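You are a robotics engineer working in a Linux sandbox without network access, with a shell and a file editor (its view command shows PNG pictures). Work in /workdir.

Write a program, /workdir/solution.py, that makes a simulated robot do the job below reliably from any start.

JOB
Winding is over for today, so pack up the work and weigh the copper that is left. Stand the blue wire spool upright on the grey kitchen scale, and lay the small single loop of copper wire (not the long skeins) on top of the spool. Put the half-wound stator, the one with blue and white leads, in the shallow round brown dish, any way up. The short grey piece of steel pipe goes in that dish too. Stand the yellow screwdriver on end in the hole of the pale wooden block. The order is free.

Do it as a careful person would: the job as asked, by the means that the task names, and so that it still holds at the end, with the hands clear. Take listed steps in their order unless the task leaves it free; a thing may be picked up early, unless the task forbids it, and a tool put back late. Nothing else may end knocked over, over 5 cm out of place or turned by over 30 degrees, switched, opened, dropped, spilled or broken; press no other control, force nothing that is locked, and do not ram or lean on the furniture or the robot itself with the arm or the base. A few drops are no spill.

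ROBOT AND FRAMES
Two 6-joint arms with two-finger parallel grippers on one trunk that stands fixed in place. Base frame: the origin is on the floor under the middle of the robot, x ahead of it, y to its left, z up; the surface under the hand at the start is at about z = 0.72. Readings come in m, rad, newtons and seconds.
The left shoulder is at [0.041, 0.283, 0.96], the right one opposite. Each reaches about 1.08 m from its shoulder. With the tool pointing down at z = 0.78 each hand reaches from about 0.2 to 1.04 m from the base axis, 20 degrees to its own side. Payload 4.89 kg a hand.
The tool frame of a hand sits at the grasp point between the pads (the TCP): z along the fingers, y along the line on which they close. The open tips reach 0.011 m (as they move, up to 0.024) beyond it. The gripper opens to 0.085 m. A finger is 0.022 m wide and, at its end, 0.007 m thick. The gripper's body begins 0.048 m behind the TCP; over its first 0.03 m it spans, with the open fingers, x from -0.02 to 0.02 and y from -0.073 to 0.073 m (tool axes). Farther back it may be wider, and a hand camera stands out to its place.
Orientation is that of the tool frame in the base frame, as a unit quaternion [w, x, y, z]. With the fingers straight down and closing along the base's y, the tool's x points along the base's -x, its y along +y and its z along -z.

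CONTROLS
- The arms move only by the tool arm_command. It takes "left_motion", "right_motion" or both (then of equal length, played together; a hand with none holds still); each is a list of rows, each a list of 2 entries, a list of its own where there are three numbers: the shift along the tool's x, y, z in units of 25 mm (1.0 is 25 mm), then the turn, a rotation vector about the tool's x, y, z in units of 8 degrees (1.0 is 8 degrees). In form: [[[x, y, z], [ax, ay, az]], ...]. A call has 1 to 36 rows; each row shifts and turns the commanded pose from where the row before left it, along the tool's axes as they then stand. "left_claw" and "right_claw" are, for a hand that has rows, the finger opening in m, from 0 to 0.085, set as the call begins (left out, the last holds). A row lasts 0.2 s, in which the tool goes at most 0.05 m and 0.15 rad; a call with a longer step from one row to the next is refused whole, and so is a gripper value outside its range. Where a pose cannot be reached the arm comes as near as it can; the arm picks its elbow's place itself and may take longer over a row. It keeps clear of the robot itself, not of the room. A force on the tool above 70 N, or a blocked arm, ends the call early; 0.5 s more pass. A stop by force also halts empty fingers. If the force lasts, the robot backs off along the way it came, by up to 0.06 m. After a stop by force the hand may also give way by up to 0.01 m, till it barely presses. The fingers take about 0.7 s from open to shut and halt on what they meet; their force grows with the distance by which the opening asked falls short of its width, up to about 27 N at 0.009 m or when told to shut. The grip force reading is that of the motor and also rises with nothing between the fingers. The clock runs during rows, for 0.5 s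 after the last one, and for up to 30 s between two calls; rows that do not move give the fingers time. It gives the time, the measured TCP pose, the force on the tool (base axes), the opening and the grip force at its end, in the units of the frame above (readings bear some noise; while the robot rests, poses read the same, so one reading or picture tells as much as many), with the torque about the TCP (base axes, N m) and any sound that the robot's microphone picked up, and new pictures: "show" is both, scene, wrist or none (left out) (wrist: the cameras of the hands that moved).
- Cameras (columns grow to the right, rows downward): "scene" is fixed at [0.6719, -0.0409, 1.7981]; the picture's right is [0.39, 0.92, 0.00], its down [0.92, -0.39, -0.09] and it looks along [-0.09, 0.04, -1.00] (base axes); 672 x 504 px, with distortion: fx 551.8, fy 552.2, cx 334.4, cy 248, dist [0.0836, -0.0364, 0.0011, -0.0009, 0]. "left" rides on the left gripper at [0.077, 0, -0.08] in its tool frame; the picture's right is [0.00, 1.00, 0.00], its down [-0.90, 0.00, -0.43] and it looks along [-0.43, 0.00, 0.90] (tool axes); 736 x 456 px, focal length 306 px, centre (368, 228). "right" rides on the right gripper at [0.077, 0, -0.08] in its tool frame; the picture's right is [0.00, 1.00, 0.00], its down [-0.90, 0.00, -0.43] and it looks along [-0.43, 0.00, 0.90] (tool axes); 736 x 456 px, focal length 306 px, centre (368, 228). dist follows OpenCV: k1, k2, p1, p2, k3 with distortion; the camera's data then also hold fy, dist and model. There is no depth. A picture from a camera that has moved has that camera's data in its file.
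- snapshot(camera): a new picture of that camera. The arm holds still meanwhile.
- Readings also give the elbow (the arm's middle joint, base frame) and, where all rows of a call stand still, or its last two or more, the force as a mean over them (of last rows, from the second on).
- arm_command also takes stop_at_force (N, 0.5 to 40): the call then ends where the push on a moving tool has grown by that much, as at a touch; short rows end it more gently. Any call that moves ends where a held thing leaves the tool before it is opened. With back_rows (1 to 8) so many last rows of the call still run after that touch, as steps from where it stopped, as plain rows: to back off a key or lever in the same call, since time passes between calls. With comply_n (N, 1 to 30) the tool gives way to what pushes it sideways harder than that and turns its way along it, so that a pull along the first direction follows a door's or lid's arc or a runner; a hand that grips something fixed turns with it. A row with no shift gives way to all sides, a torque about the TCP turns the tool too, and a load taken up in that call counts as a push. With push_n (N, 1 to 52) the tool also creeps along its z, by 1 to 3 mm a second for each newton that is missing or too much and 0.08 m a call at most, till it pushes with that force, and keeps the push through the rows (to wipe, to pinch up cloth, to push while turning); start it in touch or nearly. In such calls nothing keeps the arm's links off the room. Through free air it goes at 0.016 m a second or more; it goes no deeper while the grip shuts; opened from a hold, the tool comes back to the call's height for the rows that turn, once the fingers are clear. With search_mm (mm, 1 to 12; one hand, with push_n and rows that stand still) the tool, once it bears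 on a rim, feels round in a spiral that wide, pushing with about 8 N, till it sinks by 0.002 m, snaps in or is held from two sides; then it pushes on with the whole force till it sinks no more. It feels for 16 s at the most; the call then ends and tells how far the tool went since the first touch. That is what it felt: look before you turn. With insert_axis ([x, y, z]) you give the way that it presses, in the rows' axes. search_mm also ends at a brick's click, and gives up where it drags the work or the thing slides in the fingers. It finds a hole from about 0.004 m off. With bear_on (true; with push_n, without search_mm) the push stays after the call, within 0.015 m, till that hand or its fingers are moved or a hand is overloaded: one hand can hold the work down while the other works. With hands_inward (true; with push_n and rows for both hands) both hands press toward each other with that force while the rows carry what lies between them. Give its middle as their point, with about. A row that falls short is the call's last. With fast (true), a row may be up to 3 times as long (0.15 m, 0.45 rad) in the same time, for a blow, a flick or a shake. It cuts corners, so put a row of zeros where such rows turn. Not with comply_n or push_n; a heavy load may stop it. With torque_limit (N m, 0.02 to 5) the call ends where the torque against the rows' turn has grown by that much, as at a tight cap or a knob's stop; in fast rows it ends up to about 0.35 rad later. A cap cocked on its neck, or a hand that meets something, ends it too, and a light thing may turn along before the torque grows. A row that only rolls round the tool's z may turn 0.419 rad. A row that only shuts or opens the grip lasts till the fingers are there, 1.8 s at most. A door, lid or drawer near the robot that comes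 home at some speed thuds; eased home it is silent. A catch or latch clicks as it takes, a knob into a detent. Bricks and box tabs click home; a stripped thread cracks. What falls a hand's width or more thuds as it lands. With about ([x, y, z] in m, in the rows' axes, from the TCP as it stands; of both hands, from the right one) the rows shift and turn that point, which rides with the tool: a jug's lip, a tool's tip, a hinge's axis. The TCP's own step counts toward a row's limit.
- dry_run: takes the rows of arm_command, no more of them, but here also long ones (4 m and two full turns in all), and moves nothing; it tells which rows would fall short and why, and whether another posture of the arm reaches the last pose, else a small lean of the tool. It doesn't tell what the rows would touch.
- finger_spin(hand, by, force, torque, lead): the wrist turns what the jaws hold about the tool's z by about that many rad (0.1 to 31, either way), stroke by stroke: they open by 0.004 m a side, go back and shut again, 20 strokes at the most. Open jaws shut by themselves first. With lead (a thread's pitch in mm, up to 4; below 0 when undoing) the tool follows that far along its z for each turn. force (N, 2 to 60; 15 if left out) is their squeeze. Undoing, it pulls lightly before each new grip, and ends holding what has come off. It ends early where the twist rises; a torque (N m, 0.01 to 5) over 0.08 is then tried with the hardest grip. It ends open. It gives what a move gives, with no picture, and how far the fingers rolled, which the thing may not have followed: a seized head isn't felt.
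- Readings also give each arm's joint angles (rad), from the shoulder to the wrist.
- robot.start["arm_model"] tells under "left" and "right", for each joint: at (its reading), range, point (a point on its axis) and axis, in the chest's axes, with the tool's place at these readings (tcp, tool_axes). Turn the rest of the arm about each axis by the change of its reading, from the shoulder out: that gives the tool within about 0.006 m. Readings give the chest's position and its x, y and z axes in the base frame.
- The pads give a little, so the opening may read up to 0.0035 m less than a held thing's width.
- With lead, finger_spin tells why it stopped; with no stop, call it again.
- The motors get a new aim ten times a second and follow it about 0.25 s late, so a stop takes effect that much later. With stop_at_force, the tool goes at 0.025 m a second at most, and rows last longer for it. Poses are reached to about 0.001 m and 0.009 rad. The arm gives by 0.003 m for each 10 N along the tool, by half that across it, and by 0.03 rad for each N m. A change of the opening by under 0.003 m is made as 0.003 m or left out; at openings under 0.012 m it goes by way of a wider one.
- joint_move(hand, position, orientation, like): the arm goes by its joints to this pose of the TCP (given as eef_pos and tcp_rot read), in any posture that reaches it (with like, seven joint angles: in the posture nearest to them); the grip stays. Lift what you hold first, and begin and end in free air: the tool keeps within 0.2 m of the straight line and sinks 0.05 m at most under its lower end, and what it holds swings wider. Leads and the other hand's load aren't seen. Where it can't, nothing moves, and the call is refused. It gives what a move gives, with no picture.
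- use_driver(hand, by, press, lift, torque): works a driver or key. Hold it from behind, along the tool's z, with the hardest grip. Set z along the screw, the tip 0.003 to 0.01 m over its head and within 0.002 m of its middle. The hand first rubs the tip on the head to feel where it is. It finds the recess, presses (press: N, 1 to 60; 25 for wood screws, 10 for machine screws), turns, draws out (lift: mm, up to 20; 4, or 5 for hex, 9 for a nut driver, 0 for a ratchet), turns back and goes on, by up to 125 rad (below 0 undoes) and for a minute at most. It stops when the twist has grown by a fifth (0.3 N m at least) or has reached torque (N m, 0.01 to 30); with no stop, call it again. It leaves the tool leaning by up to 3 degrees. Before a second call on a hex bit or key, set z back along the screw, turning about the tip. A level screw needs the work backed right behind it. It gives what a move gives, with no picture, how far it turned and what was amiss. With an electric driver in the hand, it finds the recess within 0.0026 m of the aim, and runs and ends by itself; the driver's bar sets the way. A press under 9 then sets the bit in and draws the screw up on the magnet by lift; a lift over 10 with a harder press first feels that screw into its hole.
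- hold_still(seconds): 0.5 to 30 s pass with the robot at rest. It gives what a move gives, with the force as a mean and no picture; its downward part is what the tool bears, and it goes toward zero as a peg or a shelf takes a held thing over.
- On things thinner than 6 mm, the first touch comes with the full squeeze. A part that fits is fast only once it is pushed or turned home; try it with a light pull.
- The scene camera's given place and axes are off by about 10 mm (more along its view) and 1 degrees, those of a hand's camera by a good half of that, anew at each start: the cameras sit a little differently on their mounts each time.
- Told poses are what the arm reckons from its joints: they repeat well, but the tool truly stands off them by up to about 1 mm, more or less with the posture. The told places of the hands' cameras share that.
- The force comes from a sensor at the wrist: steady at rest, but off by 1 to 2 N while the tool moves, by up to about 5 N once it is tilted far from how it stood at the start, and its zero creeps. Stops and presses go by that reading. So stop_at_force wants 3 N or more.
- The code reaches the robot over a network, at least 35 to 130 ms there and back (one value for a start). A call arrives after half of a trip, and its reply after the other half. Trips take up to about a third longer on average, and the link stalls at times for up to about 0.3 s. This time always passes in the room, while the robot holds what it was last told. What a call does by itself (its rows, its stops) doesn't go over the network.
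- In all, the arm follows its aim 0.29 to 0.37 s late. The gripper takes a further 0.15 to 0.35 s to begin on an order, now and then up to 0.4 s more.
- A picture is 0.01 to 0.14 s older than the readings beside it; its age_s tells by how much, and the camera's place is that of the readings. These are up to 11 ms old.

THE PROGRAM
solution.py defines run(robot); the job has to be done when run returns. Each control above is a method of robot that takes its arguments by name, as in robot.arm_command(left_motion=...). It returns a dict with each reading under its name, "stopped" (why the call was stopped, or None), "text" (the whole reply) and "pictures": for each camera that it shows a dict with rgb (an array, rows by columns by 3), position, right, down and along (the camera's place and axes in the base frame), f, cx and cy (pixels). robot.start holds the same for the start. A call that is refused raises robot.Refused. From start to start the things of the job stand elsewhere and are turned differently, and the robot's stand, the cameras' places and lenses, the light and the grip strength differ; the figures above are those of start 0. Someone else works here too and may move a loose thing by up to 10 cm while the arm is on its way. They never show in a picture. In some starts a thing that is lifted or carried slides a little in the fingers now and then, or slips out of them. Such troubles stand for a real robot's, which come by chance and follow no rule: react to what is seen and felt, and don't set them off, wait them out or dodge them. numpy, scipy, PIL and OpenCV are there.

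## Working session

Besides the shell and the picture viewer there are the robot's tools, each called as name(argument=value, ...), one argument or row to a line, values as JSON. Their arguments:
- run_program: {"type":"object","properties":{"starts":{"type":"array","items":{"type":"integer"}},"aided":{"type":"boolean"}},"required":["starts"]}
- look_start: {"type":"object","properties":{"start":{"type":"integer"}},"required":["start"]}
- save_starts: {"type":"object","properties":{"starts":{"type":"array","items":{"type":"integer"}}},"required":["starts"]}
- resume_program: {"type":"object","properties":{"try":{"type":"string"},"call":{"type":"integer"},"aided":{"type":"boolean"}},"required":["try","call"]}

Start 0 reads:
clock: 0.0
left_eef_pos: [0.5555, 0.2158, 1.0741]
left_tcp_rot: [0.0, 0.0, 1.0, 0.0]
left_force: [0.0, 0.0, 0.0]
left_ft_torque: [0.0, 0.0, 0.0]
left_width: 0.0851
left_finger_force: 0.1
left_joint angles: [0.138, 0.077, 0.0, 1.667, 1.744, 1.571, 0.138]
left_elbow: [0.091, 0.4091, 1.384]
right_eef_pos: [0.5738, -0.2715, 1.0028]
right_tcp_rot: [0.0, 0.0, 1.0, 0.0]
right_force: [0.0, 0.0, 0.0]
right_ft_torque: [0.0, 0.0, 0.0]
right_width: 0.0851
right_finger_force: 0.1
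right_joint angles: [0.028, 0.119, 0.0, 1.81, 1.929, 1.571, 0.028]
right_elbow: [0.11, -0.4121, 1.3819]
chest position: [0.0, -0.0002, 0.96]
chest axes: [[1.0, -0.0002, 0.0], [0.0002, 1.0, 0.0], [0.0, 0.0, 1.0]]
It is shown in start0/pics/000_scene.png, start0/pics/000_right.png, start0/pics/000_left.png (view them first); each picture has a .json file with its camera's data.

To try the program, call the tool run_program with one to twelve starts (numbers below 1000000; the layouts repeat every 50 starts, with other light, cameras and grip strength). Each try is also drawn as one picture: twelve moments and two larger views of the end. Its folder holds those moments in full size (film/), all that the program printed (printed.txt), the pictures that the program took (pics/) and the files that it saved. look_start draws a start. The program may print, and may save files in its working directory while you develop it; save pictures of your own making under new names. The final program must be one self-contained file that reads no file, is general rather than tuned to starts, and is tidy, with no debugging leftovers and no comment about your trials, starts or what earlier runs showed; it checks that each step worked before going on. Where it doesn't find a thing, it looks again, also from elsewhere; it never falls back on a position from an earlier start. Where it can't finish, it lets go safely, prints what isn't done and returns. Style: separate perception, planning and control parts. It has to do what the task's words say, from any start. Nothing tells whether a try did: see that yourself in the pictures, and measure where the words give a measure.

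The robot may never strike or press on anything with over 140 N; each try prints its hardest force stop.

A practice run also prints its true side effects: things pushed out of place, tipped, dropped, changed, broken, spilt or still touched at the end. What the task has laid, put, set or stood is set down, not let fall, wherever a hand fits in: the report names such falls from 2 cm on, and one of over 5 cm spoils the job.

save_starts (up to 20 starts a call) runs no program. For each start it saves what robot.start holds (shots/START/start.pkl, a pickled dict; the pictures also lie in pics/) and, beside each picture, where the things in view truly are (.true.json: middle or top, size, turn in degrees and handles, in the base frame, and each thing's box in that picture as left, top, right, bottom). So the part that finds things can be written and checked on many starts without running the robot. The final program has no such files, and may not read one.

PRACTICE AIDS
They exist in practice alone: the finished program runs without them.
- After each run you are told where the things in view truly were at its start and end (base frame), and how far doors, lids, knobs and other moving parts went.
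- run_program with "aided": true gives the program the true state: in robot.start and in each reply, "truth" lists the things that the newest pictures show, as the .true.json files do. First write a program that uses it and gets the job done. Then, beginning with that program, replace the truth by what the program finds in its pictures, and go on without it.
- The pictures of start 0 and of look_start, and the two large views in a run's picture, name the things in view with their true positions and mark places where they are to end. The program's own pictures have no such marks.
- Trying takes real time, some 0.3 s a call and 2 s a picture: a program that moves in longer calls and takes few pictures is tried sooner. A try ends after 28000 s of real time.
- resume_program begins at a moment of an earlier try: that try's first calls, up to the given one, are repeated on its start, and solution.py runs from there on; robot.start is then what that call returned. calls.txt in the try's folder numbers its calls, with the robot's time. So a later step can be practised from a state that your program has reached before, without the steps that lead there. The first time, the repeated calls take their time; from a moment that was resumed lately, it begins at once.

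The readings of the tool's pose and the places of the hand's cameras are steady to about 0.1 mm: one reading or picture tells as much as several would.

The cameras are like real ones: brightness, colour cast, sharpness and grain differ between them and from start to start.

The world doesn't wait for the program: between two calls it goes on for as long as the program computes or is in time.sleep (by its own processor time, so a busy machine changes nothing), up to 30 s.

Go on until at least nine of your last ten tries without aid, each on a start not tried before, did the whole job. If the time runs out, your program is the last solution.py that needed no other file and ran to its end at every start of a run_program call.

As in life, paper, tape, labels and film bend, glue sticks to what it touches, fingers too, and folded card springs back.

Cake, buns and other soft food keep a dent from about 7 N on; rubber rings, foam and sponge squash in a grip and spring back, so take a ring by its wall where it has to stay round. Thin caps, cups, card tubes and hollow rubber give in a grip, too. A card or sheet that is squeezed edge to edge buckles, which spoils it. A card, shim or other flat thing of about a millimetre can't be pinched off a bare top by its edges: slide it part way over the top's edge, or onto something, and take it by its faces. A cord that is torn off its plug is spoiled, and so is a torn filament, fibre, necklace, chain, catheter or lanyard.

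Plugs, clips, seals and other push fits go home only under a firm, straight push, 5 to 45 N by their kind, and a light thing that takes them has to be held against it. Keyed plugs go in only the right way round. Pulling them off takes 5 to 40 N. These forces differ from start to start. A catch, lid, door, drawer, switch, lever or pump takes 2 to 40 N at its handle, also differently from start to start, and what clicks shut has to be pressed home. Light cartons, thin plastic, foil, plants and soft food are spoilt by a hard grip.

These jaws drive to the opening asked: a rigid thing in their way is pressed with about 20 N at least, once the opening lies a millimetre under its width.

```bash
cd /workdir && ls -laR . | head -50 && cat start0/pics/*.json && nproc && free -g && python3 -V && pip list 2>/dev/null
```

```text
.:
total 16
drwxr-xr-x  4 agent agent 4096 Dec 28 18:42 .
drwxr-xr-x 22 root  root  4096 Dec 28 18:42 ..
drwxr-xr-x  2 agent agent 4096 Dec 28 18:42 pics
drwxr-xr-x  3 agent agent 4096 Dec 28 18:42 start0

./pics:
total 8
drwxr-xr-x 2 agent agent 4096 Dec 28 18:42 .
drwxr-xr-x 4 agent agent 4096 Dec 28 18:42 ..

./start0:
total 12
drwxr-xr-x 3 agent agent 4096 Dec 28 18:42 .
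drwxr-xr-x 4 agent agent 4096 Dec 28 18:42 ..
drwxr-xr-x 2 agent agent 4096 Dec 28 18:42 pics

./start0/pics:
total 1572
drwxr-xr-x 2 agent agent   4096 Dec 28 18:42 .
drwxr-xr-x 3 agent agent   4096 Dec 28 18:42 ..
-rw-r--r-- 1 agent agent    194 Jan  1  1970 000_left.json
-rw-r--r-- 1 agent agent 543058 Jan  1  1970 000_left.png
-rw-r--r-- 1 agent agent    196 Jan  1  1970 000_right.json
-rw-r--r-- 1 agent agent 509938 Jan  1  1970 000_right.png
-rw-r--r-- 1 agent agent    277 Jan  1  1970 000_scene.json
-rw-r--r-- 1 agent agent 532434 Jan  1  1970 000_scene.png
{"position": [0.4781, 0.2164, 1.154], "right": [-0.0007, 1.0, 0.0006], "down": [0.9025, 0.0004, 0.4308], "along": [0.4308, 0.0009, -0.9025], "f": 306.4, "cx": 368.0, "cy": 228.0, "age_s": 0.088}{"position": [0.4963, -0.2714, 1.0831], "right": [0.0006, 1.0, 0.0009], "down": [0.9027, -0.0009, 0.4303], "along": [0.4303, 0.0006, -0.9027], "f": 306.4, "cx": 368.0, "cy": 228.0, "age_s": 0.063}{"position": [0.6719, -0.0409, 1.7981], "right": [0.3935, 0.9193, 0.0], "down": [0.9153, -0.3918, -0.0932], "along": [-0.0857, 0.0367, -0.9956], "f": 551.8, "cx": 334.4, "cy": 248.0, "fy": 552.2, "dist": [0.0836, -0.0364, 0.0011, -0.0009, 0], "model": "radial", "age_s": 0.096}2
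               total        used        free      shared  buff/cache   available
Mem:               3           0           3           0           0           3
Swap:              0           0           0
Python 3.13.15
```

View /workdir/start0/pics/000_scene.png

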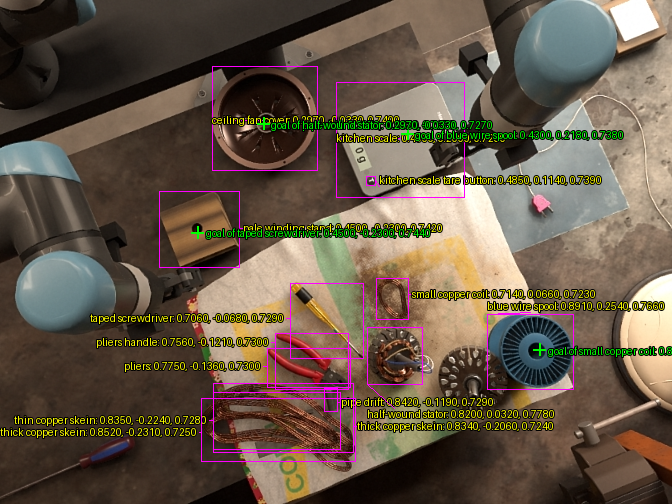

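View /workdir/start0/pics/000_right.png

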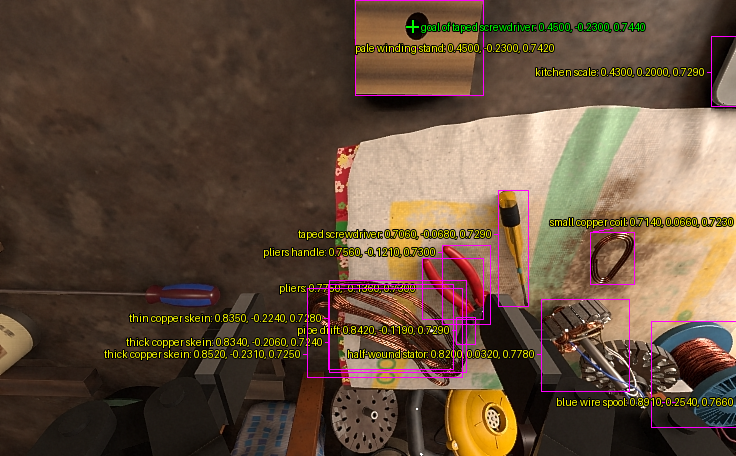

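View /workdir/start0/pics/000_left.png

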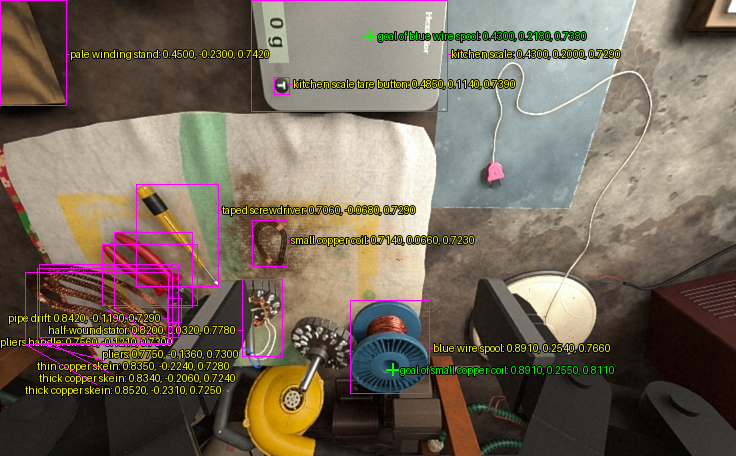

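save_starts(
  starts=[0,1,2,3,4,5,6,7,8,9,10,11,12,13,14,15,16,17,18,19],
)

```text
shots/0: start.pkl, pics/000_scene.true.json, pics/000_right.true.json, pics/000_left.true.json
shots/1: start.pkl, pics/000_scene.true.json, pics/000_right.true.json, pics/000_left.true.json
shots/2: start.pkl, pics/000_scene.true.json, pics/000_right.true.json, pics/000_left.true.json
shots/3: start.pkl, pics/000_scene.true.json, pics/000_right.true.json, pics/000_left.true.json
shots/4: start.pkl, pics/000_scene.true.json, pics/000_right.true.json, pics/000_left.true.json
shots/5: start.pkl, pics/000_scene.true.json, pics/000_right.true.json, pics/000_left.true.json
shots/6: start.pkl, pics/000_scene.true.json, pics/000_right.true.json, pics/000_left.true.json
shots/7: start.pkl, pics/000_scene.true.json, pics/000_right.true.json, pics/000_left.true.json
shots/8: start.pkl, pics/000_scene.true.json, pics/000_right.true.json, pics/000_left.true.json
shots/9: start.pkl, pics/000_scene.true.json, pics/000_right.true.json, pics/000_left.true.json
shots/10: start.pkl, pics/000_scene.true.json, pics/000_right.true.json, pics/000_left.true.json
shots/11: start.pkl, pics/000_scene.true.json, pics/000_right.true.json, pics/000_left.true.json
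shots/12: start.pkl, pics/000_scene.true.json, pics/000_right.true.json, pics/000_left.true.json
shots/13: start.pkl, pics/000_scene.true.json, pics/000_right.true.json, pics/000_left.true.json
shots/14: start.pkl, pics/000_scene.true.json, pics/000_right.true.json, pics/000_left.true.json
shots/15: start.pkl, pics/000_scene.true.json, pics/000_right.true.json, pics/000_left.true.json
shots/16: start.pkl, pics/000_scene.true.json, pics/000_right.true.json, pics/000_left.true.json
shots/17: start.pkl, pics/000_scene.true.json, pics/000_right.true.json, pics/000_left.true.json
shots/18: start.pkl, pics/000_scene.true.json, pics/000_right.true.json, pics/000_left.true.json
shots/19: start.pkl, pics/000_scene.true.json, pics/000_right.true.json, pics/000_left.true.json
```

```bash
cd /workdir && python3 -c "
import numpy, scipy, PIL, cv2
print(numpy.__version__, scipy.__version__, PIL.__version__, cv2.__version__)
import pkgutil
print(sorted(m.name for m in pkgutil.iter_modules() if 'site-packages' in str(m.module_finder)))
"; which gcc g++ cc; lscpu | head -30
```

```text
2.3.5 1.16.1 12.3.0 4.12.0
['OpenGL', 'PIL', 'absl', 'etils', 'fsspec', 'glfw', 'importlib_resources', 'mujoco', 'numpy', 'scipy', 'typing_extensions', 'zipp']which: no gcc in (/usr/local/sbin:/usr/local/bin:/usr/sbin:/usr/bin:/sbin:/bin)
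which: no g++ in (/usr/local/sbin:/usr/local/bin:/usr/sbin:/usr/bin:/sbin:/bin)
which: no cc in (/usr/local/sbin:/usr/local/bin:/usr/sbin:/usr/bin:/sbin:/bin)
bash: lscpu: command not found
```

```bash
cd /workdir && ls -R shots/0 && cat shots/0/pics/000_scene.true.json && python3 -c "
import pickle
d=pickle.load(open('shots/0/start.pkl','rb'))
for k,v in d.items():
    if k=='pictures':
        for c,p in v.items(): print(c,{a:(b if a!='rgb' else b.shape) for a,b in p.items()})
    else: print(k,v)
"
```

```text
shots/0:
pics
start.pkl

shots/0/pics:
000_left.json
000_left.png
000_left.true.json
000_right.json
000_right.png
000_right.true.json
000_scene.json
000_scene.png
000_scene.true.json
{"time_s": 0.0, "things": [{"name": "pipe drift", "centre": [0.842, -0.119, 0.729], "size": [0.04, 0.017, 0.017], "yaw": -9.0, "tilt": 22, "foot_top_z": [0.718, 0.741], "box": [324, 388, 337, 411]}, {"name": "ceiling fan cover", "centre": [0.297, -0.033, 0.74], "size": [0.202, 0.202, 0.04], "yaw": 2.0, "tilt": 0, "foot_top_z": [0.72, 0.76], "box": [212, 66, 317, 170]}, {"name": "blue wire spool", "centre": [0.891, 0.254, 0.766], "size": [0.125, 0.125, 0.088], "yaw": -86.0, "tilt": 0, "foot_top_z": [0.721, 0.81], "box": [487, 314, 573, 389]}, {"name": "kitchen scale pan", "top": [0.43, 0.218, 0.738], "size": [0.146, 0.14], "yaw": 0.0}, {"name": "small copper coil", "centre": [0.714, 0.066, 0.723], "corners": [[0.754, 0.061, 0.723], [0.751, 0.079, 0.723], [0.678, 0.08, 0.723], [0.686, 0.045, 0.723]], "top_z": 0.723, "box": [376, 278, 408, 319]}, {"name": "half-wound stator", "centre": [0.82, 0.032, 0.778], "size": [0.102, 0.102, 0.12], "yaw": -91.0, "tilt": 24, "foot_top_z": [0.693, 0.862], "box": [367, 327, 422, 384]}, {"name": "taped screwdriver", "centre": [0.706, -0.068, 0.729],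 "size": [0.194, 0.019, 0.022], "yaw": 21.0, "tilt": 30, "foot_top_z": [0.712, 0.747], "box": [290, 283, 363, 358]}, {"name": "pale winding stand bore", "top": [0.45, -0.23, 0.744], "size": [0.019, 0.019], "yaw": -90.0}, {"name": "pale winding stand", "centre": [0.45, -0.23, 0.742], "size": [0.11, 0.11, 0.045], "yaw": -90.0, "tilt": 0, "foot_top_z": [0.72, 0.765], "box": [159, 191, 239, 267]}, {"name": "kitchen scale tare button", "centre": [0.485, 0.114, 0.739], "handles": [[0.485, 0.114, 0.741]], "moves": "slides", "axis": [0.0, 0.0, -1.0], "now": -0.0, "shut_open": [0.0, 0.002], "box": [366, 176, 375, 185]}, {"name": "pliers handle", "centre": [0.756, -0.121, 0.73], "moves": "turns", "axis": [0.0, 0.0, -1.0], "pivot": [0.804, -0.102, 0.73], "now": -0.0, "shut_open": [0.0, 32.0], "box": [275, 333, 348, 389]}, {"name": "pliers", "centre": [0.775, -0.136, 0.73], "size": [0.164, 0.042, 0.017], "yaw": 38.0, "tilt": 0, "foot_top_z": [0.721, 0.738], "box": [267, 348, 350, 387]}, {"name": "kitchen scale", "centre": [0.43, 0.2, 0.729], "size": [0.17, 0.22, 0.018], "yaw": 0.0, "tilt": 0, "foot_top_z": [0.72, 0.738], "box": [336, 82, 464, 197]}, {"name": "thin copper skein", "centre": [0.835, -0.224, 0.728], "corners": [[0.925, -0.139, 0.729], [0.909, -0.131, 0.729], [0.758, -0.312, 0.727], [0.783, -0.328, 0.727]], "top_z": 0.733, "box": [213, 392, 340, 449]}, {"name": "thick copper skein", "centre": [0.834, -0.206, 0.724], "corners": [[0.942, -0.124, 0.723], [0.911, -0.107, 0.723], [0.752, -0.297, 0.723], [0.772, -0.327, 0.721]], "top_z": 0.728, "box": [213, 383, 353, 452]}, {"name": "thick copper skein", "centre": [0.852, -0.231, 0.725], "corners": [[0.953, -0.124, 0.723], [0.935, -0.111, 0.725], [0.766, -0.327, 0.724], [0.806, -0.36, 0.721]], "top_z": 0.732, "box": [201, 398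, 355, 461]}]}stopped None
text clock: 0.0
left_eef_pos: [0.5555, 0.2158, 1.0741]
left_tcp_rot: [0.0, 0.0, 1.0, 0.0]
left_force: [0.0, 0.0, 0.0]
left_ft_torque: [0.0, 0.0, 0.0]
left_width: 0.0851
left_finger_force: 0.1
left_joint angles: [0.138, 0.077, 0.0, 1.667, 1.744, 1.571, 0.138]
left_elbow: [0.091, 0.4091, 1.384]
right_eef_pos: [0.5738, -0.2715, 1.0028]
right_tcp_rot: [0.0, 0.0, 1.0, 0.0]
right_force: [0.0, 0.0, 0.0]
right_ft_torque: [0.0, 0.0, 0.0]
right_width: 0.0851
right_finger_force: 0.1
right_joint angles: [0.028, 0.119, 0.0, 1.81, 1.929, 1.571, 0.028]
right_elbow: [0.11, -0.4121, 1.3819]
chest position: [0.0, -0.0002, 0.96]
chest axes: [[1.0, -0.0002, 0.0], [0.0002, 1.0, 0.0], [0.0, 0.0, 1.0]]
clock 0.0
left_eef_pos [0.5555, 0.2158, 1.0741]
left_tcp_rot [0.0, 0.0, 1.0, 0.0]
left_force [0.0, 0.0, 0.0]
left_ft_torque [0.0, 0.0, 0.0]
left_width 0.0851
left_finger_force 0.1
left_joint angles [0.138, 0.077, 0.0, 1.667, 1.744, 1.571, 0.138]
left_elbow [0.091, 0.4091, 1.384]
right_eef_pos [0.5738, -0.2715, 1.0028]
right_tcp_rot [0.0, 0.0, 1.0, 0.0]
right_force [0.0, 0.0, 0.0]
right_ft_torque [0.0, 0.0, 0.0]
right_width 0.0851
right_finger_force 0.1
right_joint angles [0.028, 0.119, 0.0, 1.81, 1.929, 1.571, 0.028]
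right_elbow [0.11, -0.4121, 1.3819]
chest position [0.0, -0.0002, 0.96]
chest axes [[1.0, -0.0002, 0.0], [0.0002, 1.0, 0.0], [0.0, 0.0, 1.0]]
scene {'position': array([ 0.6719, -0.0409,  1.7981]), 'right': array([0.3935, 0.9193, 0.    ]), 'down': array([ 0.9153, -0.3918, -0.0932]), 'along': array([-0.0857,  0.0367, -0.9956]), 'f': 551.8, 'cx': 334.4, 'cy': 248.0, 'fy': 552.2, 'dist': array([ 0.0836, -0.0364,  0.0011, -0.0009,  0.    ]), 'model': 'radial', 'age_s': 0.096, 'rgb': (504, 672, 3)}
right {'position': array([ 0.4963, -0.2714,  1.0831]), 'right': array([6.e-04, 1.e+00, 9.e-04]), 'down': array([ 9.027e-01, -9.000e-04,  4.303e-01]), 'along': array([ 4.303e-01,  6.000e-04, -9.027e-01]), 'f': 306.4, 'cx': 368.0, 'cy': 228.0, 'age_s': 0.063, 'rgb': (456, 736, 3)}
left {'position': array([0.4781, 0.2164, 1.154 ]), 'right': array([-7.e-04,  1.e+00,  6.e-04]), 'down': array([9.025e-01, 4.000e-04, 4.308e-01]), 'along': array([ 4.308e-01,  9.000e-04, -9.025e-01]), 'f': 306.4, 'cx': 368.0, 'cy': 228.0, 'age_s': 0.088, 'rgb': (456, 736, 3)}
arm_model {'left': {'at': [0.13753, 0.07645, 0.0, 1.66731, 1.74428, 1.5708, 0.13788], 'range': [[-2.96706, 2.96706], [-1.65806, 1.95477], [0.0, 0.0], [0.03491, 2.86234], [-1.15192, 4.76475], [-2.96706, 2.96706], [-3.05433, 3.05433]], 'point': [[0.06, 0.42, 0.0], [0.0411, 0.2833, 0.0], [0.0411, 0.2833, 0.0], [0.0912, 0.4086, 0.4238], [0.4737, 0.3557, 0.3563], [0.4563, 0.2299, 0.3563], [0.5554, 0.2162, 0.2564]], 'axis': [[0.0, 0.0, -1.0], [0.137, 0.9906, 0.0], [0.0, 0.0, 0.0], [0.137, 0.9906, 0.0], [-0.137, -0.9906, 0.0], [0.9906, -0.137, 0.0005], [-0.0005, 0.0001, 1.0]], 'slides': [False, False, False, False, False, False, False], 'tcp': [0.5555, 0.2162, 0.1143], 'tool_axes': [[-1.0, -0.0004, -0.0005], [-0.0004, 1.0, -0.0001], [0.0005, -0.0001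, -1.0]]}, 'right': {'at': [0.0281, 0.11903, 0.0, 1.80921, 1.92824, 1.5708, 0.0288], 'range': [[-2.96706, 2.96706], [-1.65806, 1.95477], [0.0, 0.0], [0.03491, 2.86234], [-1.15192, 4.76475], [-2.96706, 2.96706], [-3.05433, 3.05433]], 'point': [[0.06, -0.42, 0.0], [0.0561, -0.2821, 0.0], [0.0561, -0.2821, 0.0], [0.1102, -0.4116, 0.422], [0.4773, -0.4013, 0.2848], [0.4737, -0.2743, 0.2848], [0.5737, -0.2715, 0.1848]], 'axis': [[0.0, 0.0, 1.0], [-0.0281, 0.9996, 0.0], [0.0, 0.0, 0.0], [-0.0281, 0.9996, 0.0], [0.0281, -0.9996, 0.0], [-0.9996, -0.0281, 0.0], [0.0, 0.0, -1.0]], 'slides': [False, False, False, False, False, False, False], 'tcp': [0.5737, -0.2715, 0.0428], 'tool_axes': [[-1.0, 0.0007, 0.0], [0.0007, 1.0, 0.0], [0.0, 0.0, -1.0]]}}
```

save_starts(
  starts=[20,21,22,23,24,25,26,27,28,29],
)

```text
shots/20: start.pkl, pics/000_scene.true.json, pics/000_right.true.json, pics/000_left.true.json
shots/21: start.pkl, pics/000_scene.true.json, pics/000_right.true.json, pics/000_left.true.json
shots/22: start.pkl, pics/000_scene.true.json, pics/000_right.true.json, pics/000_left.true.json
shots/23: start.pkl, pics/000_scene.true.json, pics/000_right.true.json, pics/000_left.true.json
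shots/24: start.pkl, pics/000_scene.true.json, pics/000_right.true.json, pics/000_left.true.json
shots/25: start.pkl, pics/000_scene.true.json, pics/000_right.true.json, pics/000_left.true.json
shots/26: start.pkl, pics/000_scene.true.json, pics/000_right.true.json, pics/000_left.true.json
shots/27: start.pkl, pics/000_scene.true.json, pics/000_right.true.json, pics/000_left.true.json
shots/28: start.pkl, pics/000_scene.true.json, pics/000_right.true.json, pics/000_left.true.json
shots/29: start.pkl, pics/000_scene.true.json, pics/000_right.true.json, pics/000_left.true.json
```

```bash
cd /workdir && ls shots && mkdir -p dev && cat > dev/mont.py <<'EOF'
import sys, cv2, numpy as np
def mont(files, cols, out, scale=1.0):
    ims=[cv2.imread(f) for f in files]
    h=max(i.shape[0] for i in ims); w=max(i.shape[1] for i in ims)
    rows=(len(ims)+cols-1)//cols
    M=np.zeros((rows*h,cols*w,3),np.uint8)
    for k,i in enumerate(ims):
        cv2.putText(i,files[k].replace('/pics','').replace('/workdir/','')[-32:],(5,18),0,0.6,(0,255,0),2)
        M[k//cols*h:k//cols*h+i.shape[0],k%cols*w:k%cols*w+i.shape[1]]=i
    if scale!=1: M=cv2.resize(M,None,fx=scale,fy=scale,interpolation=cv2.INTER_AREA if scale<1 else cv2.INTER_CUBIC)
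    cv2.imwrite(out,M)
if __name__=='__main__':
    mont(sys.argv[4:],int(sys.argv[1]),sys.argv[3],float(sys.argv[2]))
EOF
python3 dev/mont.py 3 1 /tmp/m.png shots/{0,1,2,3,4,5}/pics/000_scene.png
```

```text
0
1
10
11
12
13
14
15
16
17
18
19
2
20
21
22
23
24
25
26
27
28
29
3
4
5
6
7
8
9
```

View /tmp/m.png

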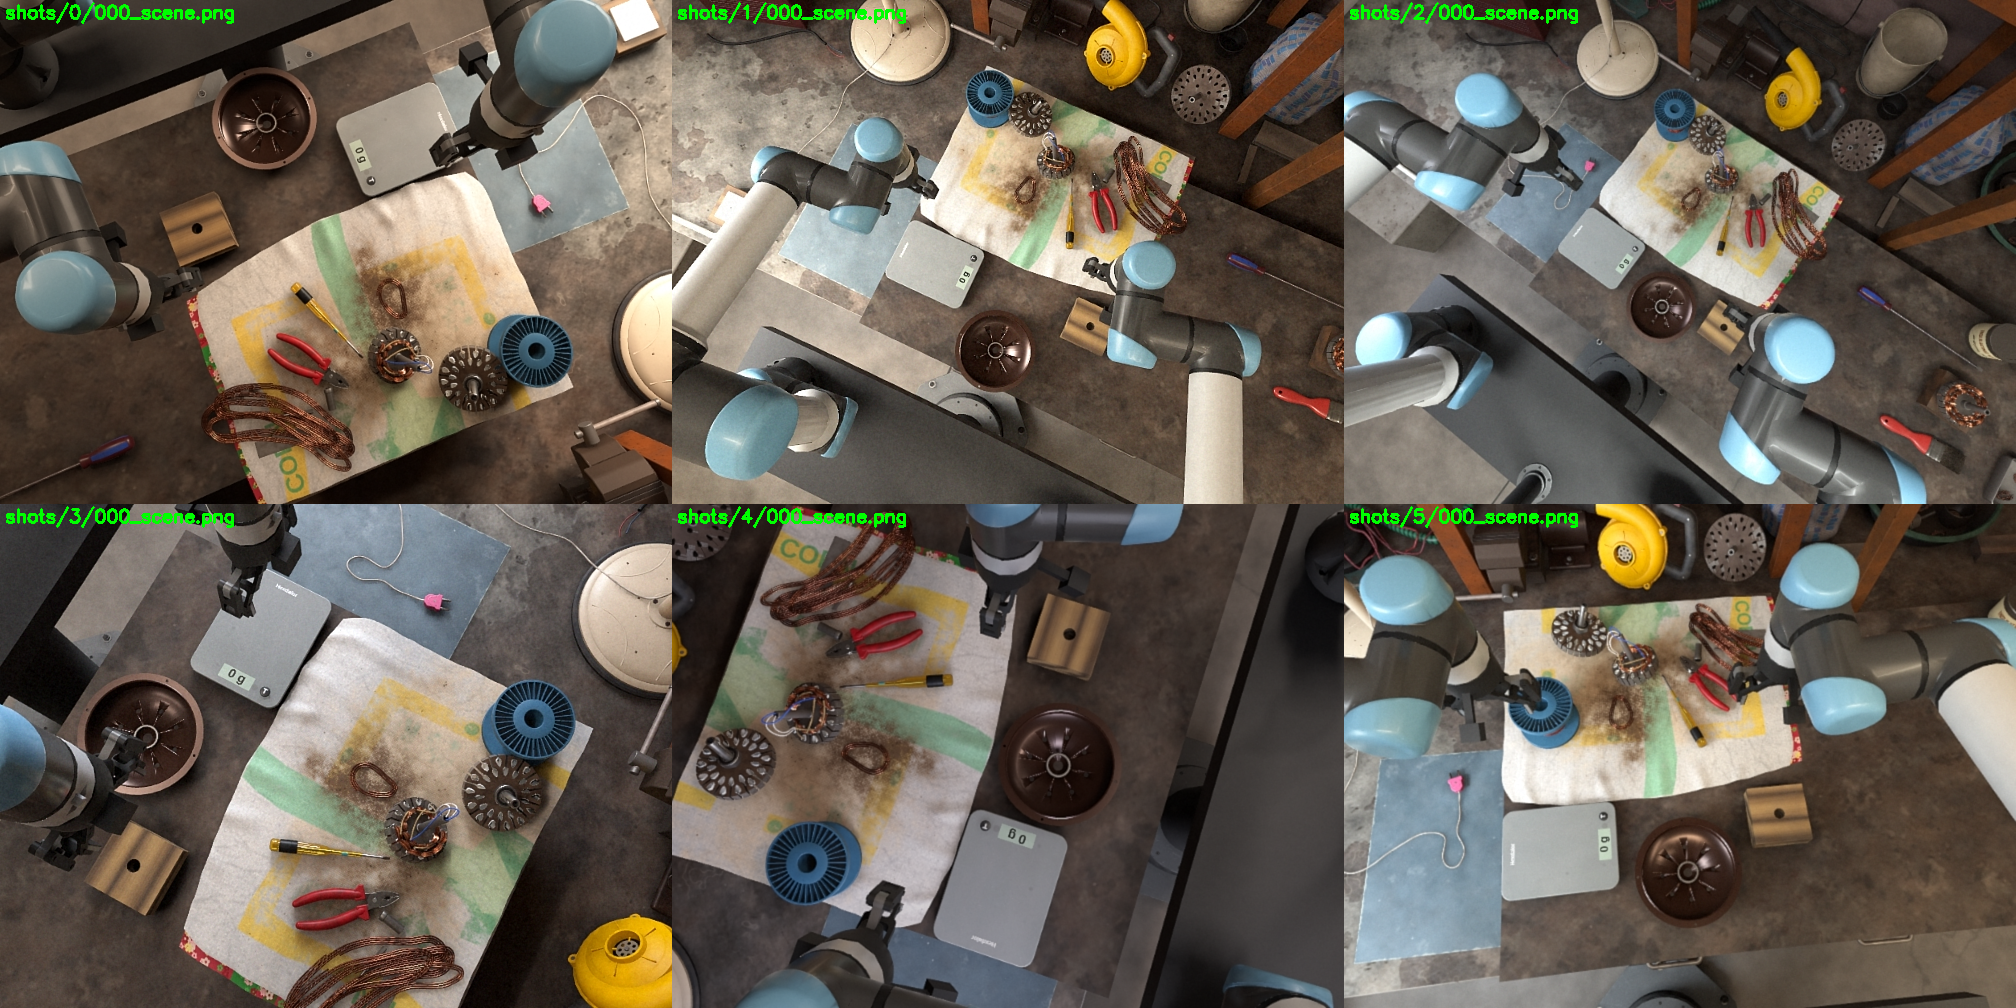

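```bash
cd /workdir && cat > dev/tab.py <<'EOF'
import json,glob,pickle,numpy as np
T={}
for s in range(30):
    d={}
    for c in ['scene','left','right']:
        for t in json.load(open(f'shots/{s}/pics/000_{c}.true.json'))['things']:
            d.setdefault(t['name'],t)
    T[s]=d
names=sorted({n for d in T.values() for n in d})
print(names)
for n in ['pipe drift','half-wound stator','taped screwdriver','blue wire spool']:
    print(n)
    for s in range(30):
        t=T[s].get(n)
        print(s, None if t is None else {k:v for k,v in t.items() if k in('centre','yaw','tilt','foot_top_z','top')}.values())
EOF
python3 dev/tab.py | sed 's/dict_values//'
```

```text
['blue wire spool', 'ceiling fan cover', 'flowered oilcloth', 'half-wound stator', 'kitchen scale', 'kitchen scale pan', 'kitchen scale tare button', 'lined stator', 'packing plate', 'pale winding stand', 'pale winding stand bore', 'pin punch', 'pipe drift', 'pliers', 'pliers handle', 'small copper coil', 'stator bearing', 'stator lead', 'taped screwdriver', 'thick copper skein', 'thin copper skein', 'woven sack']
pipe drift
0 ([[0.842, -0.119, 0.729], -9.0, 22, [0.718, 0.741]])
1 ([[0.892, -0.069, 0.729], -9.0, 22, [0.718, 0.741]])
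2 ([[0.892, -0.069, 0.729], -9.0, 22, [0.718, 0.741]])
3 ([[0.892, -0.119, 0.729], -9.0, 22, [0.718, 0.741]])
4 ([[0.842, -0.069, 0.729], -9.0, 22, [0.718, 0.741]])
5 ([[0.892, -0.169, 0.729], -9.0, 22, [0.718, 0.741]])
6 ([[0.792, -0.119, 0.729], -9.0, 22, [0.718, 0.741]])
7 ([[0.892, -0.169, 0.729], -9.0, 22, [0.718, 0.741]])
8 ([[0.842, -0.069, 0.729], -9.0, 22, [0.718, 0.741]])
9 ([[0.842, -0.119, 0.729], -9.0, 22, [0.718, 0.741]])
10 ([[0.892, -0.169, 0.729], -9.0, 22, [0.718, 0.741]])
11 ([[0.842, -0.069, 0.729], -9.0, 22, [0.718, 0.741]])
12 ([[0.892, -0.169, 0.729], -9.0, 22, [0.718, 0.741]])
13 ([[0.842, -0.069, 0.729], -9.0, 22, [0.718, 0.741]])
14 ([[0.792, -0.119, 0.729], -9.0, 22, [0.718, 0.741]])
15 ([[0.842, -0.069, 0.729], -9.0, 22, [0.718, 0.741]])
16 ([[0.842, -0.119, 0.729], -9.0, 22, [0.718, 0.741]])
17 ([[0.892, -0.119, 0.729], -9.0, 22, [0.718, 0.741]])
18 ([[0.892, -0.119, 0.729], -9.0, 22, [0.718, 0.741]])
19 ([[0.842, -0.119, 0.729], -9.0, 22, [0.718, 0.741]])
20 ([[0.842, -0.119, 0.729], -9.0, 22, [0.718, 0.741]])
21 ([[0.792, -0.119, 0.729], -9.0, 22, [0.718, 0.741]])
22 ([[0.842, -0.119, 0.729], -9.0, 22, [0.718, 0.741]])
23 ([[0.792, -0.119, 0.729], -9.0, 22, [0.718, 0.741]])
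24 ([[0.792, -0.119, 0.729], -9.0, 22, [0.718, 0.741]])
25 ([[0.842, -0.169, 0.729], -9.0, 22, [0.718, 0.741]])
26 ([[0.842, -0.069, 0.729], -9.0, 22, [0.718, 0.741]])
27 ([[0.842, -0.119, 0.729], -9.0, 22, [0.718, 0.741]])
28 ([[0.792, -0.119, 0.729], -9.0, 22, [0.718, 0.741]])
29 ([[0.842, -0.169, 0.729], -9.0, 22, [0.718, 0.741]])
half-wound stator
0 ([[0.82, 0.032, 0.778], -91.0, 24, [0.693, 0.862]])
1 ([[0.87, 0.082, 0.778], -91.0, 24, [0.693, 0.862]])
2 ([[0.87, 0.082, 0.778], -91.0, 24, [0.693, 0.862]])
3 ([[0.87, 0.032, 0.778], -91.0, 24, [0.693, 0.862]])
4 ([[0.82, 0.082, 0.778], -91.0, 24, [0.693, 0.862]])
5 ([[0.87, -0.018, 0.778], -91.0, 24, [0.693, 0.862]])
6 ([[0.77, 0.032, 0.778], -91.0, 24, [0.693, 0.862]])
7 ([[0.87, -0.018, 0.778], -91.0, 24, [0.693, 0.862]])
8 ([[0.82, 0.082, 0.778], -91.0, 24, [0.693, 0.862]])
9 ([[0.82, 0.032, 0.778], -91.0, 24, [0.693, 0.862]])
10 ([[0.87, -0.018, 0.778], -91.0, 24, [0.693, 0.862]])
11 ([[0.82, 0.082, 0.778], -91.0, 24, [0.693, 0.862]])
12 ([[0.87, -0.018, 0.778], -91.0, 24, [0.693, 0.862]])
13 ([[0.82, 0.082, 0.778], -91.0, 24, [0.693, 0.862]])
14 ([[0.77, 0.032, 0.778], -91.0, 24, [0.693, 0.862]])
15 ([[0.82, 0.082, 0.778], -91.0, 24, [0.693, 0.862]])
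16 ([[0.82, 0.032, 0.778], -91.0, 24, [0.693, 0.862]])
17 ([[0.87, 0.032, 0.778], -91.0, 24, [0.693, 0.862]])
18 ([[0.87, 0.032, 0.778], -91.0, 24, [0.693, 0.862]])
19 ([[0.82, 0.032, 0.778], -91.0, 24, [0.693, 0.862]])
20 ([[0.82, 0.032, 0.778], -91.0, 24, [0.693, 0.862]])
21 ([[0.77, 0.032, 0.778], -91.0, 24, [0.693, 0.862]])
22 ([[0.82, 0.032, 0.778], -91.0, 24, [0.693, 0.862]])
23 ([[0.77, 0.032, 0.778], -91.0, 24, [0.693, 0.862]])
24 ([[0.77, 0.032, 0.778], -91.0, 24, [0.693, 0.862]])
25 ([[0.82, -0.018, 0.778], -91.0, 24, [0.693, 0.862]])
26 ([[0.82, 0.082, 0.778], -91.0, 24, [0.693, 0.862]])
27 ([[0.82, 0.032, 0.778], -91.0, 24, [0.693, 0.862]])
28 ([[0.77, 0.032, 0.778], -91.0, 24, [0.693, 0.862]])
29 ([[0.82, -0.018, 0.778], -91.0, 24, [0.693, 0.862]])
taped screwdriver
0 ([[0.706, -0.068, 0.729], 21.0, 30, [0.712, 0.747]])
1 ([[0.756, -0.018, 0.729], 21.0, 30, [0.712, 0.747]])
2 ([[0.756, -0.018, 0.729], 21.0, 30, [0.712, 0.747]])
3 ([[0.756, -0.068, 0.729], 21.0, 30, [0.712, 0.747]])
4 ([[0.706, -0.018, 0.729], 21.0, 30, [0.712, 0.747]])
5 ([[0.756, -0.118, 0.729], 21.0, 30, [0.712, 0.747]])
6 ([[0.656, -0.068, 0.729], 21.0, 30, [0.712, 0.747]])
7 ([[0.756, -0.118, 0.729], 21.0, 30, [0.712, 0.747]])
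8 ([[0.706, -0.018, 0.729], 21.0, 30, [0.712, 0.747]])
9 ([[0.706, -0.068, 0.729], 21.0, 30, [0.712, 0.747]])
10 ([[0.756, -0.118, 0.729], 21.0, 30, [0.712, 0.747]])
11 ([[0.706, -0.018, 0.729], 21.0, 30, [0.712, 0.747]])
12 ([[0.756, -0.118, 0.729], 21.0, 30, [0.712, 0.747]])
13 ([[0.706, -0.018, 0.729], 21.0, 30, [0.712, 0.747]])
14 ([[0.656, -0.068, 0.729], 21.0, 30, [0.712, 0.747]])
15 ([[0.706, -0.018, 0.729], 21.0, 30, [0.712, 0.747]])
16 ([[0.706, -0.068, 0.729], 21.0, 30, [0.712, 0.747]])
17 ([[0.756, -0.068, 0.729], 21.0, 30, [0.712, 0.747]])
18 ([[0.756, -0.068, 0.729], 21.0, 30, [0.712, 0.747]])
19 ([[0.706, -0.068, 0.729], 21.0, 30, [0.712, 0.747]])
20 ([[0.706, -0.068, 0.729], 21.0, 30, [0.712, 0.747]])
21 ([[0.656, -0.068, 0.729], 21.0, 30, [0.712, 0.747]])
22 ([[0.706, -0.068, 0.729], 21.0, 30, [0.712, 0.747]])
23 ([[0.656, -0.068, 0.729], 21.0, 30, [0.712, 0.747]])
24 ([[0.656, -0.068, 0.729], 21.0, 30, [0.712, 0.747]])
25 ([[0.706, -0.118, 0.729], 21.0, 30, [0.712, 0.747]])
26 ([[0.706, -0.018, 0.729], 21.0, 30, [0.712, 0.747]])
27 ([[0.706, -0.068, 0.729], 21.0, 30, [0.712, 0.747]])
28 ([[0.656, -0.068, 0.729], 21.0, 30, [0.712, 0.747]])
29 ([[0.706, -0.118, 0.729], 21.0, 30, [0.712, 0.747]])
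blue wire spool
0 ([[0.891, 0.254, 0.766], -86.0, 0, [0.721, 0.81]])
1 ([[0.941, 0.304, 0.766], -86.0, 0, [0.721, 0.81]])
2 ([[0.941, 0.305, 0.766], -86.0, 0, [0.721, 0.81]])
3 ([[0.941, 0.254, 0.766], -86.0, 0, [0.721, 0.81]])
4 ([[0.723, 0.298, 0.766], -42.0, 0, [0.721, 0.81]])
5 ([[0.757, 0.167, 0.766], 165.0, 0, [0.721, 0.81]])
6 ([[0.841, 0.254, 0.766], -86.0, 0, [0.721, 0.81]])
7 ([[0.784, 0.171, 0.765], -1.0, 0, [0.721, 0.809]])
8 ([[0.704, 0.25, 0.766], -107.0, 0, [0.721, 0.81]])
9 ([[0.729, 0.201, 0.765], -11.0, 0, [0.721, 0.809]])
10 ([[0.941, 0.204, 0.766], -86.0, 0, [0.721, 0.81]])
11 ([[0.891, 0.304, 0.766], -86.0, 0, [0.721, 0.81]])
12 ([[0.941, 0.204, 0.766], -86.0, 0, [0.721, 0.81]])
13 ([[0.891, 0.304, 0.766], -86.0, 0, [0.721, 0.81]])
14 ([[0.633, 0.24, 0.765], -101.0, 0, [0.721, 0.81]])
15 ([[0.74, 0.281, 0.766], 102.0, 0, [0.721, 0.81]])
16 ([[0.718, 0.192, 0.765], -80.0, 0, [0.721, 0.809]])
17 ([[0.941, 0.254, 0.766], -86.0, 0, [0.721, 0.81]])
18 ([[0.757, 0.241, 0.766], -176.0, 0, [0.721, 0.81]])
19 ([[0.742, 0.223, 0.765], 167.0, 0, [0.721, 0.809]])
20 ([[0.891, 0.254, 0.766], -86.0, 0, [0.721, 0.81]])
21 ([[0.841, 0.254, 0.766], -86.0, 0, [0.721, 0.81]])
22 ([[0.74, 0.194, 0.765], 14.0, 0, [0.721, 0.809]])
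23 ([[0.841, 0.254, 0.766], -86.0, 0, [0.721, 0.81]])
24 ([[0.841, 0.254, 0.766], -86.0, 0, [0.721, 0.81]])
25 ([[0.755, 0.176, 0.765], -90.0, 0, [0.721, 0.809]])
26 ([[0.891, 0.304, 0.766], -86.0, 0, [0.721, 0.81]])
27 ([[0.702, 0.219, 0.765], -157.0, 0, [0.721, 0.809]])
28 ([[0.841, 0.254, 0.766], -86.0, 0, [0.721, 0.81]])
29 ([[0.891, 0.204, 0.766], -86.0, 0, [0.721, 0.81]])
```

```bash
cd /workdir && cat > dev/tab2.py <<'EOF'
import json,glob,pickle,numpy as np
T={}
for s in range(30):
    d={}
    for c in ['scene','left','right']:
        for t in json.load(open(f'shots/{s}/pics/000_{c}.true.json'))['things']:
            d.setdefault(t['name'],t)
    T[s]=d
for s in range(30):
    d=T[s]
    st=pickle.load(open(f'shots/{s}/start.pkl','rb'))
    f=lambda n:(d[n].get('centre',d[n].get('top'))[:2],d[n].get('yaw')) if n in d else None
    p=st['pictures']['scene']
    print(s,'dish',f('ceiling fan cover'),'pan',f('kitchen scale pan'),'blk',f('pale winding stand'),'coil',f('small copper coil')[0],'cam',p['position'].round(2),int(p['f']),p['rgb'].shape[:2], int(st['pictures']['left']['f']),st['pictures']['left']['rgb'].shape[:2],np.round(st['chest position'],2))
seen=set()
for s in range(30):
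    for n,t in T[s].items():
        if n not in seen and n not in T[0]:
            seen.add(n); print(s,t)
EOF
python3 dev/tab2.py
```

```text
0 dish ([0.297, -0.033], 2.0) pan ([0.43, 0.218], 0.0) blk ([0.45, -0.23], -90.0) coil [0.714, 0.066] cam [ 0.67 -0.04  1.8 ] 551 (504, 672) 306 (456, 736) [ 0.   -0.    0.96]
1 dish ([0.345, 0.012], -90.0) pan ([0.48, 0.268], 0.0) blk ([0.5, -0.18], -90.0) coil [0.764, 0.116] cam [ 0.39 -0.01  2.14] 538 (504, 672) 306 (456, 736) [ 0.   -0.    0.96]
2 dish ([0.443, -0.002], -87.0) pan ([0.48, 0.268], 0.0) blk ([0.5, -0.18], -90.0) coil [0.764, 0.117] cam [ 0.49 -0.07  1.8 ] 355 (504, 672) 306 (456, 736) [-0.    0.    0.96]
3 dish ([0.397, -0.045], -175.0) pan ([0.48, 0.218], 0.0) blk ([0.5, -0.23], -90.0) coil [0.764, 0.066] cam [ 0.81 -0.11  1.8 ] 663 (504, 672) 306 (456, 736) [-0.   -0.    0.96]
4 dish ([0.4, 0.03], -90.0) pan ([0.43, 0.268], 0.0) blk ([0.45, -0.18], -90.0) coil [0.714, 0.116] cam [0.44 0.14 1.8 ] 623 (504, 672) 306 (456, 736) [-0.   -0.    0.96]
5 dish ([0.411, -0.092], 91.0) pan ([0.48, 0.168], 0.0) blk ([0.5, -0.28], -90.0) coil [0.764, 0.016] cam [ 0.3  -0.05  1.72] 495 (504, 672) 306 (456, 736) [0.   0.   0.96]
6 dish ([0.329, -0.055], 0.0) pan ([0.38, 0.218], 0.0) blk ([0.4, -0.23], -90.0) coil [0.664, 0.066] cam [ 0.31 -0.03  1.79] 398 (504, 672) 306 (456, 736) [0.   0.   0.96]
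7 dish ([0.446, -0.093], 99.0) pan ([0.48, 0.168], 0.0) blk ([0.5, -0.28], -90.0) coil [0.764, 0.016] cam [0.27 0.15 1.71] 509 (504, 672) 306 (456, 736) [ 0.   -0.    0.96]
8 dish ([0.378, 0.001], -86.0) pan ([0.43, 0.268], 0.0) blk ([0.45, -0.18], -90.0) coil [0.714, 0.116] cam [0.37 0.38 1.74] 539 (504, 672) 306 (456, 736) [ 0.   -0.    0.96]
9 dish ([0.4, -0.02], -90.0) pan ([0.43, 0.218], 0.0) blk ([0.45, -0.23], -90.0) coil [0.714, 0.066] cam [0.21 0.14 1.71] 512 (504, 672) 306 (456, 736) [0.   0.   0.96]
10 dish ([0.406, -0.092], 98.0) pan ([0.48, 0.168], 0.0) blk ([0.5, -0.28], -90.0) coil [0.764, 0.016] cam [0.72 0.08 1.8 ] 425 (504, 672) 306 (456, 736) [0.   0.   0.96]
11 dish ([0.368, -0.008], -89.0) pan ([0.43, 0.268], 0.0) blk ([0.45, -0.18], -90.0) coil [0.714, 0.116] cam [ 0.66 -0.15  1.79] 473 (504, 672) 306 (456, 736) [0.   0.   0.96]
12 dish ([0.392, -0.097], 173.0) pan ([0.48, 0.168], 0.0) blk ([0.5, -0.28], -90.0) coil [0.764, 0.016] cam [ 0.53 -0.03  1.81] 490 (504, 672) 306 (456, 736) [-0.    0.    0.96]
13 dish ([0.314, -0.003], 87.0) pan ([0.43, 0.268], 0.0) blk ([0.45, -0.18], -90.0) coil [0.714, 0.116] cam [0.87 0.05 1.77] 486 (504, 672) 306 (456, 736) [-0.    0.    0.96]
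14 dish ([0.35, -0.02], -90.0) pan ([0.38, 0.218], 0.0) blk None coil [0.664, 0.066] cam [ 0.27 -0.14  1.74] 589 (504, 672) 306 (456, 736) [0.   0.   0.96]
15 dish ([0.4, 0.03], -90.0) pan ([0.43, 0.268], 0.0) blk ([0.45, -0.18], -90.0) coil [0.714, 0.117] cam [0.39 0.04 1.78] 466 (504, 672) 306 (456, 736) [-0.    0.    0.96]
16 dish ([0.4, -0.02], -90.0) pan ([0.43, 0.218], 0.0) blk ([0.45, -0.23], -90.0) coil [0.714, 0.066] cam [ 0.38 -0.23  1.72] 409 (504, 672) 306 (456, 736) [0.   0.   0.96]
17 dish ([0.418, -0.031], 89.0) pan ([0.48, 0.218], 0.0) blk ([0.5, -0.23], -90.0) coil [0.764, 0.066] cam [ 0.5  -0.09  1.8 ] 357 (504, 672) 306 (456, 736) [-0.    0.    0.96]
18 dish ([0.397, -0.043], 94.0) pan ([0.48, 0.218], 0.0) blk ([0.5, -0.23], -90.0) coil [0.764, 0.066] cam [ 0.94 -0.04  1.71] 495 (504, 672) 306 (456, 736) [ 0.   -0.    0.96]
19 dish ([0.307, -0.045], 8.0) pan ([0.43, 0.218], 0.0) blk ([0.45, -0.23], -90.0) coil [0.714, 0.066] cam [0.33 0.06 1.76] 484 (504, 672) 306 (456, 736) [-0.   -0.    0.96]
20 dish ([0.304, -0.048], 173.0) pan ([0.43, 0.218], 0.0) blk None coil [0.714, 0.066] cam [ 0.35 -0.08  1.78] 391 (504, 672) 306 (456, 736) [-0.   -0.    0.96]
21 dish ([0.314, -0.048], -176.0) pan ([0.38, 0.218], 0.0) blk ([0.4, -0.23], -90.0) coil [0.664, 0.066] cam [ 0.33 -0.02  1.8 ] 405 (504, 672) 306 (456, 736) [ 0.   -0.    0.96]
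22 dish ([0.4, -0.02], -90.0) pan ([0.43, 0.218], 0.0) blk ([0.45, -0.23], -90.0) coil [0.714, 0.066] cam [0.34 0.07 1.76] 503 (504, 672) 306 (456, 736) [ 0.   -0.    0.96]
23 dish ([0.324, -0.038], 92.0) pan ([0.38, 0.218], 0.0) blk ([0.4, -0.23], -90.0) coil [0.664, 0.066] cam [0.33 0.13 1.79] 502 (504, 672) 306 (456, 736) [-0.   -0.    0.96]
24 dish ([0.288, -0.047], -171.0) pan ([0.38, 0.218], 0.0) blk ([0.4, -0.23], -90.0) coil [0.664, 0.066] cam [0.19 0.12 1.76] 523 (504, 672) 306 (456, 736) [-0.   -0.    0.96]
25 dish ([0.4, -0.07], -90.0) pan ([0.43, 0.168], 0.0) blk ([0.45, -0.28], -90.0) coil [0.714, 0.016] cam [0.45 0.17 1.75] 568 (504, 672) 306 (456, 736) [-0.   -0.    0.96]
26 dish ([0.352, 0.008], 93.0) pan ([0.43, 0.268], 0.0) blk None coil [0.714, 0.116] cam [ 0.33 -0.14  1.76] 366 (504, 672) 306 (456, 736) [-0.    0.    0.96]
27 dish ([0.363, -0.034], -178.0) pan ([0.43, 0.218], 0.0) blk ([0.45, -0.23], -90.0) coil [0.714, 0.066] cam [0.26 0.05 1.73] 522 (504, 672) 306 (456, 736) [0.   0.   0.96]
28 dish ([0.313, -0.044], -97.0) pan ([0.38, 0.218], 0.0) blk None coil [0.664, 0.066] cam [ 0.27 -0.11  1.77] 381 (504, 672) 306 (456, 736) [-0.   -0.    0.96]
29 dish ([0.322, -0.087], 4.0) pan ([0.43, 0.168], 0.0) blk ([0.45, -0.28], -90.0) coil [0.714, 0.016] cam [ 0.53 -0.07  1.81] 441 (504, 672) 306 (456, 736) [-0.    0.    0.96]
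1 {'name': 'stator lead', 'centre': [0.887, 0.119, 0.808], 'corners': [[0.895, 0.122, 0.828], [0.883, 0.126, 0.796], [0.874, 0.109, 0.773], [0.892, 0.101, 0.832]], 'top_z': 0.835, 'box': [370, 132, 382, 150]}
3 {'name': 'woven sack', 'centre': [0.807, 0.007, 0.721], 'corners': [[1.032, -0.298, 0.721], [1.045, 0.316, 0.721], [0.587, 0.296, 0.721], [0.608, -0.281, 0.722]], 'top_z': 0.726, 'own_corners': [[0.587, 0.296, 0.721], [0.608, -0.281, 0.722], [1.032, -0.298, 0.721], [1.045, 0.316, 0.721]], 'lies_open': 1.0, 'box': [183, 112, 595, 507]}
4 {'name': 'flowered oilcloth', 'centre': [0.761, 0.043, 0.72], 'corners': [[0.978, -0.263, 0.72], [0.985, 0.344, 0.72], [0.549, 0.336, 0.72], [0.566, -0.257, 0.72]], 'top_z': 0.72, 'own_corners': [[0.549, 0.336, 0.72], [0.566, -0.257, 0.72], [0.978, -0.263, 0.72], [0.985, 0.344, 0.72]], 'lies_open': 1.0, 'box': [119, 1, 306, 70]}
7 {'name': 'stator bearing', 'centre': [0.958, 0.084, 0.773], 'moves': 'turns', 'axis': [0.15, -0.29, 0.94], 'pivot': [0.953, 0.094, 0.741], 'now': -0.0, 'shut_open': [0.0, 360.0], 'box': [160, 178, 178, 192]}
7 {'name': 'lined stator', 'centre': [0.959, 0.083, 0.776], 'size': [0.123, 0.123, 0.114], 'yaw': -81.0, 'tilt': 19, 'foot_top_z': [0.697, 0.855], 'box': [139, 161, 201, 217]}
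12 {'name': 'pin punch', 'centre': [0.892, -0.244, 0.725], 'size': [0.075, 0.008, 0.007], 'yaw': -105.0, 'tilt': 0, 'foot_top_z': [0.721, 0.729], 'box': [372, 106, 403, 113]}
14 {'name': 'packing plate', 'centre': [0.831, -0.224, 0.723], 'size': [0.119, 0.03, 0.002], 'yaw': -94.0, 'tilt': 0, 'foot_top_z': [0.721, 0.724], 'box': [450, 156, 510, 191]}
```

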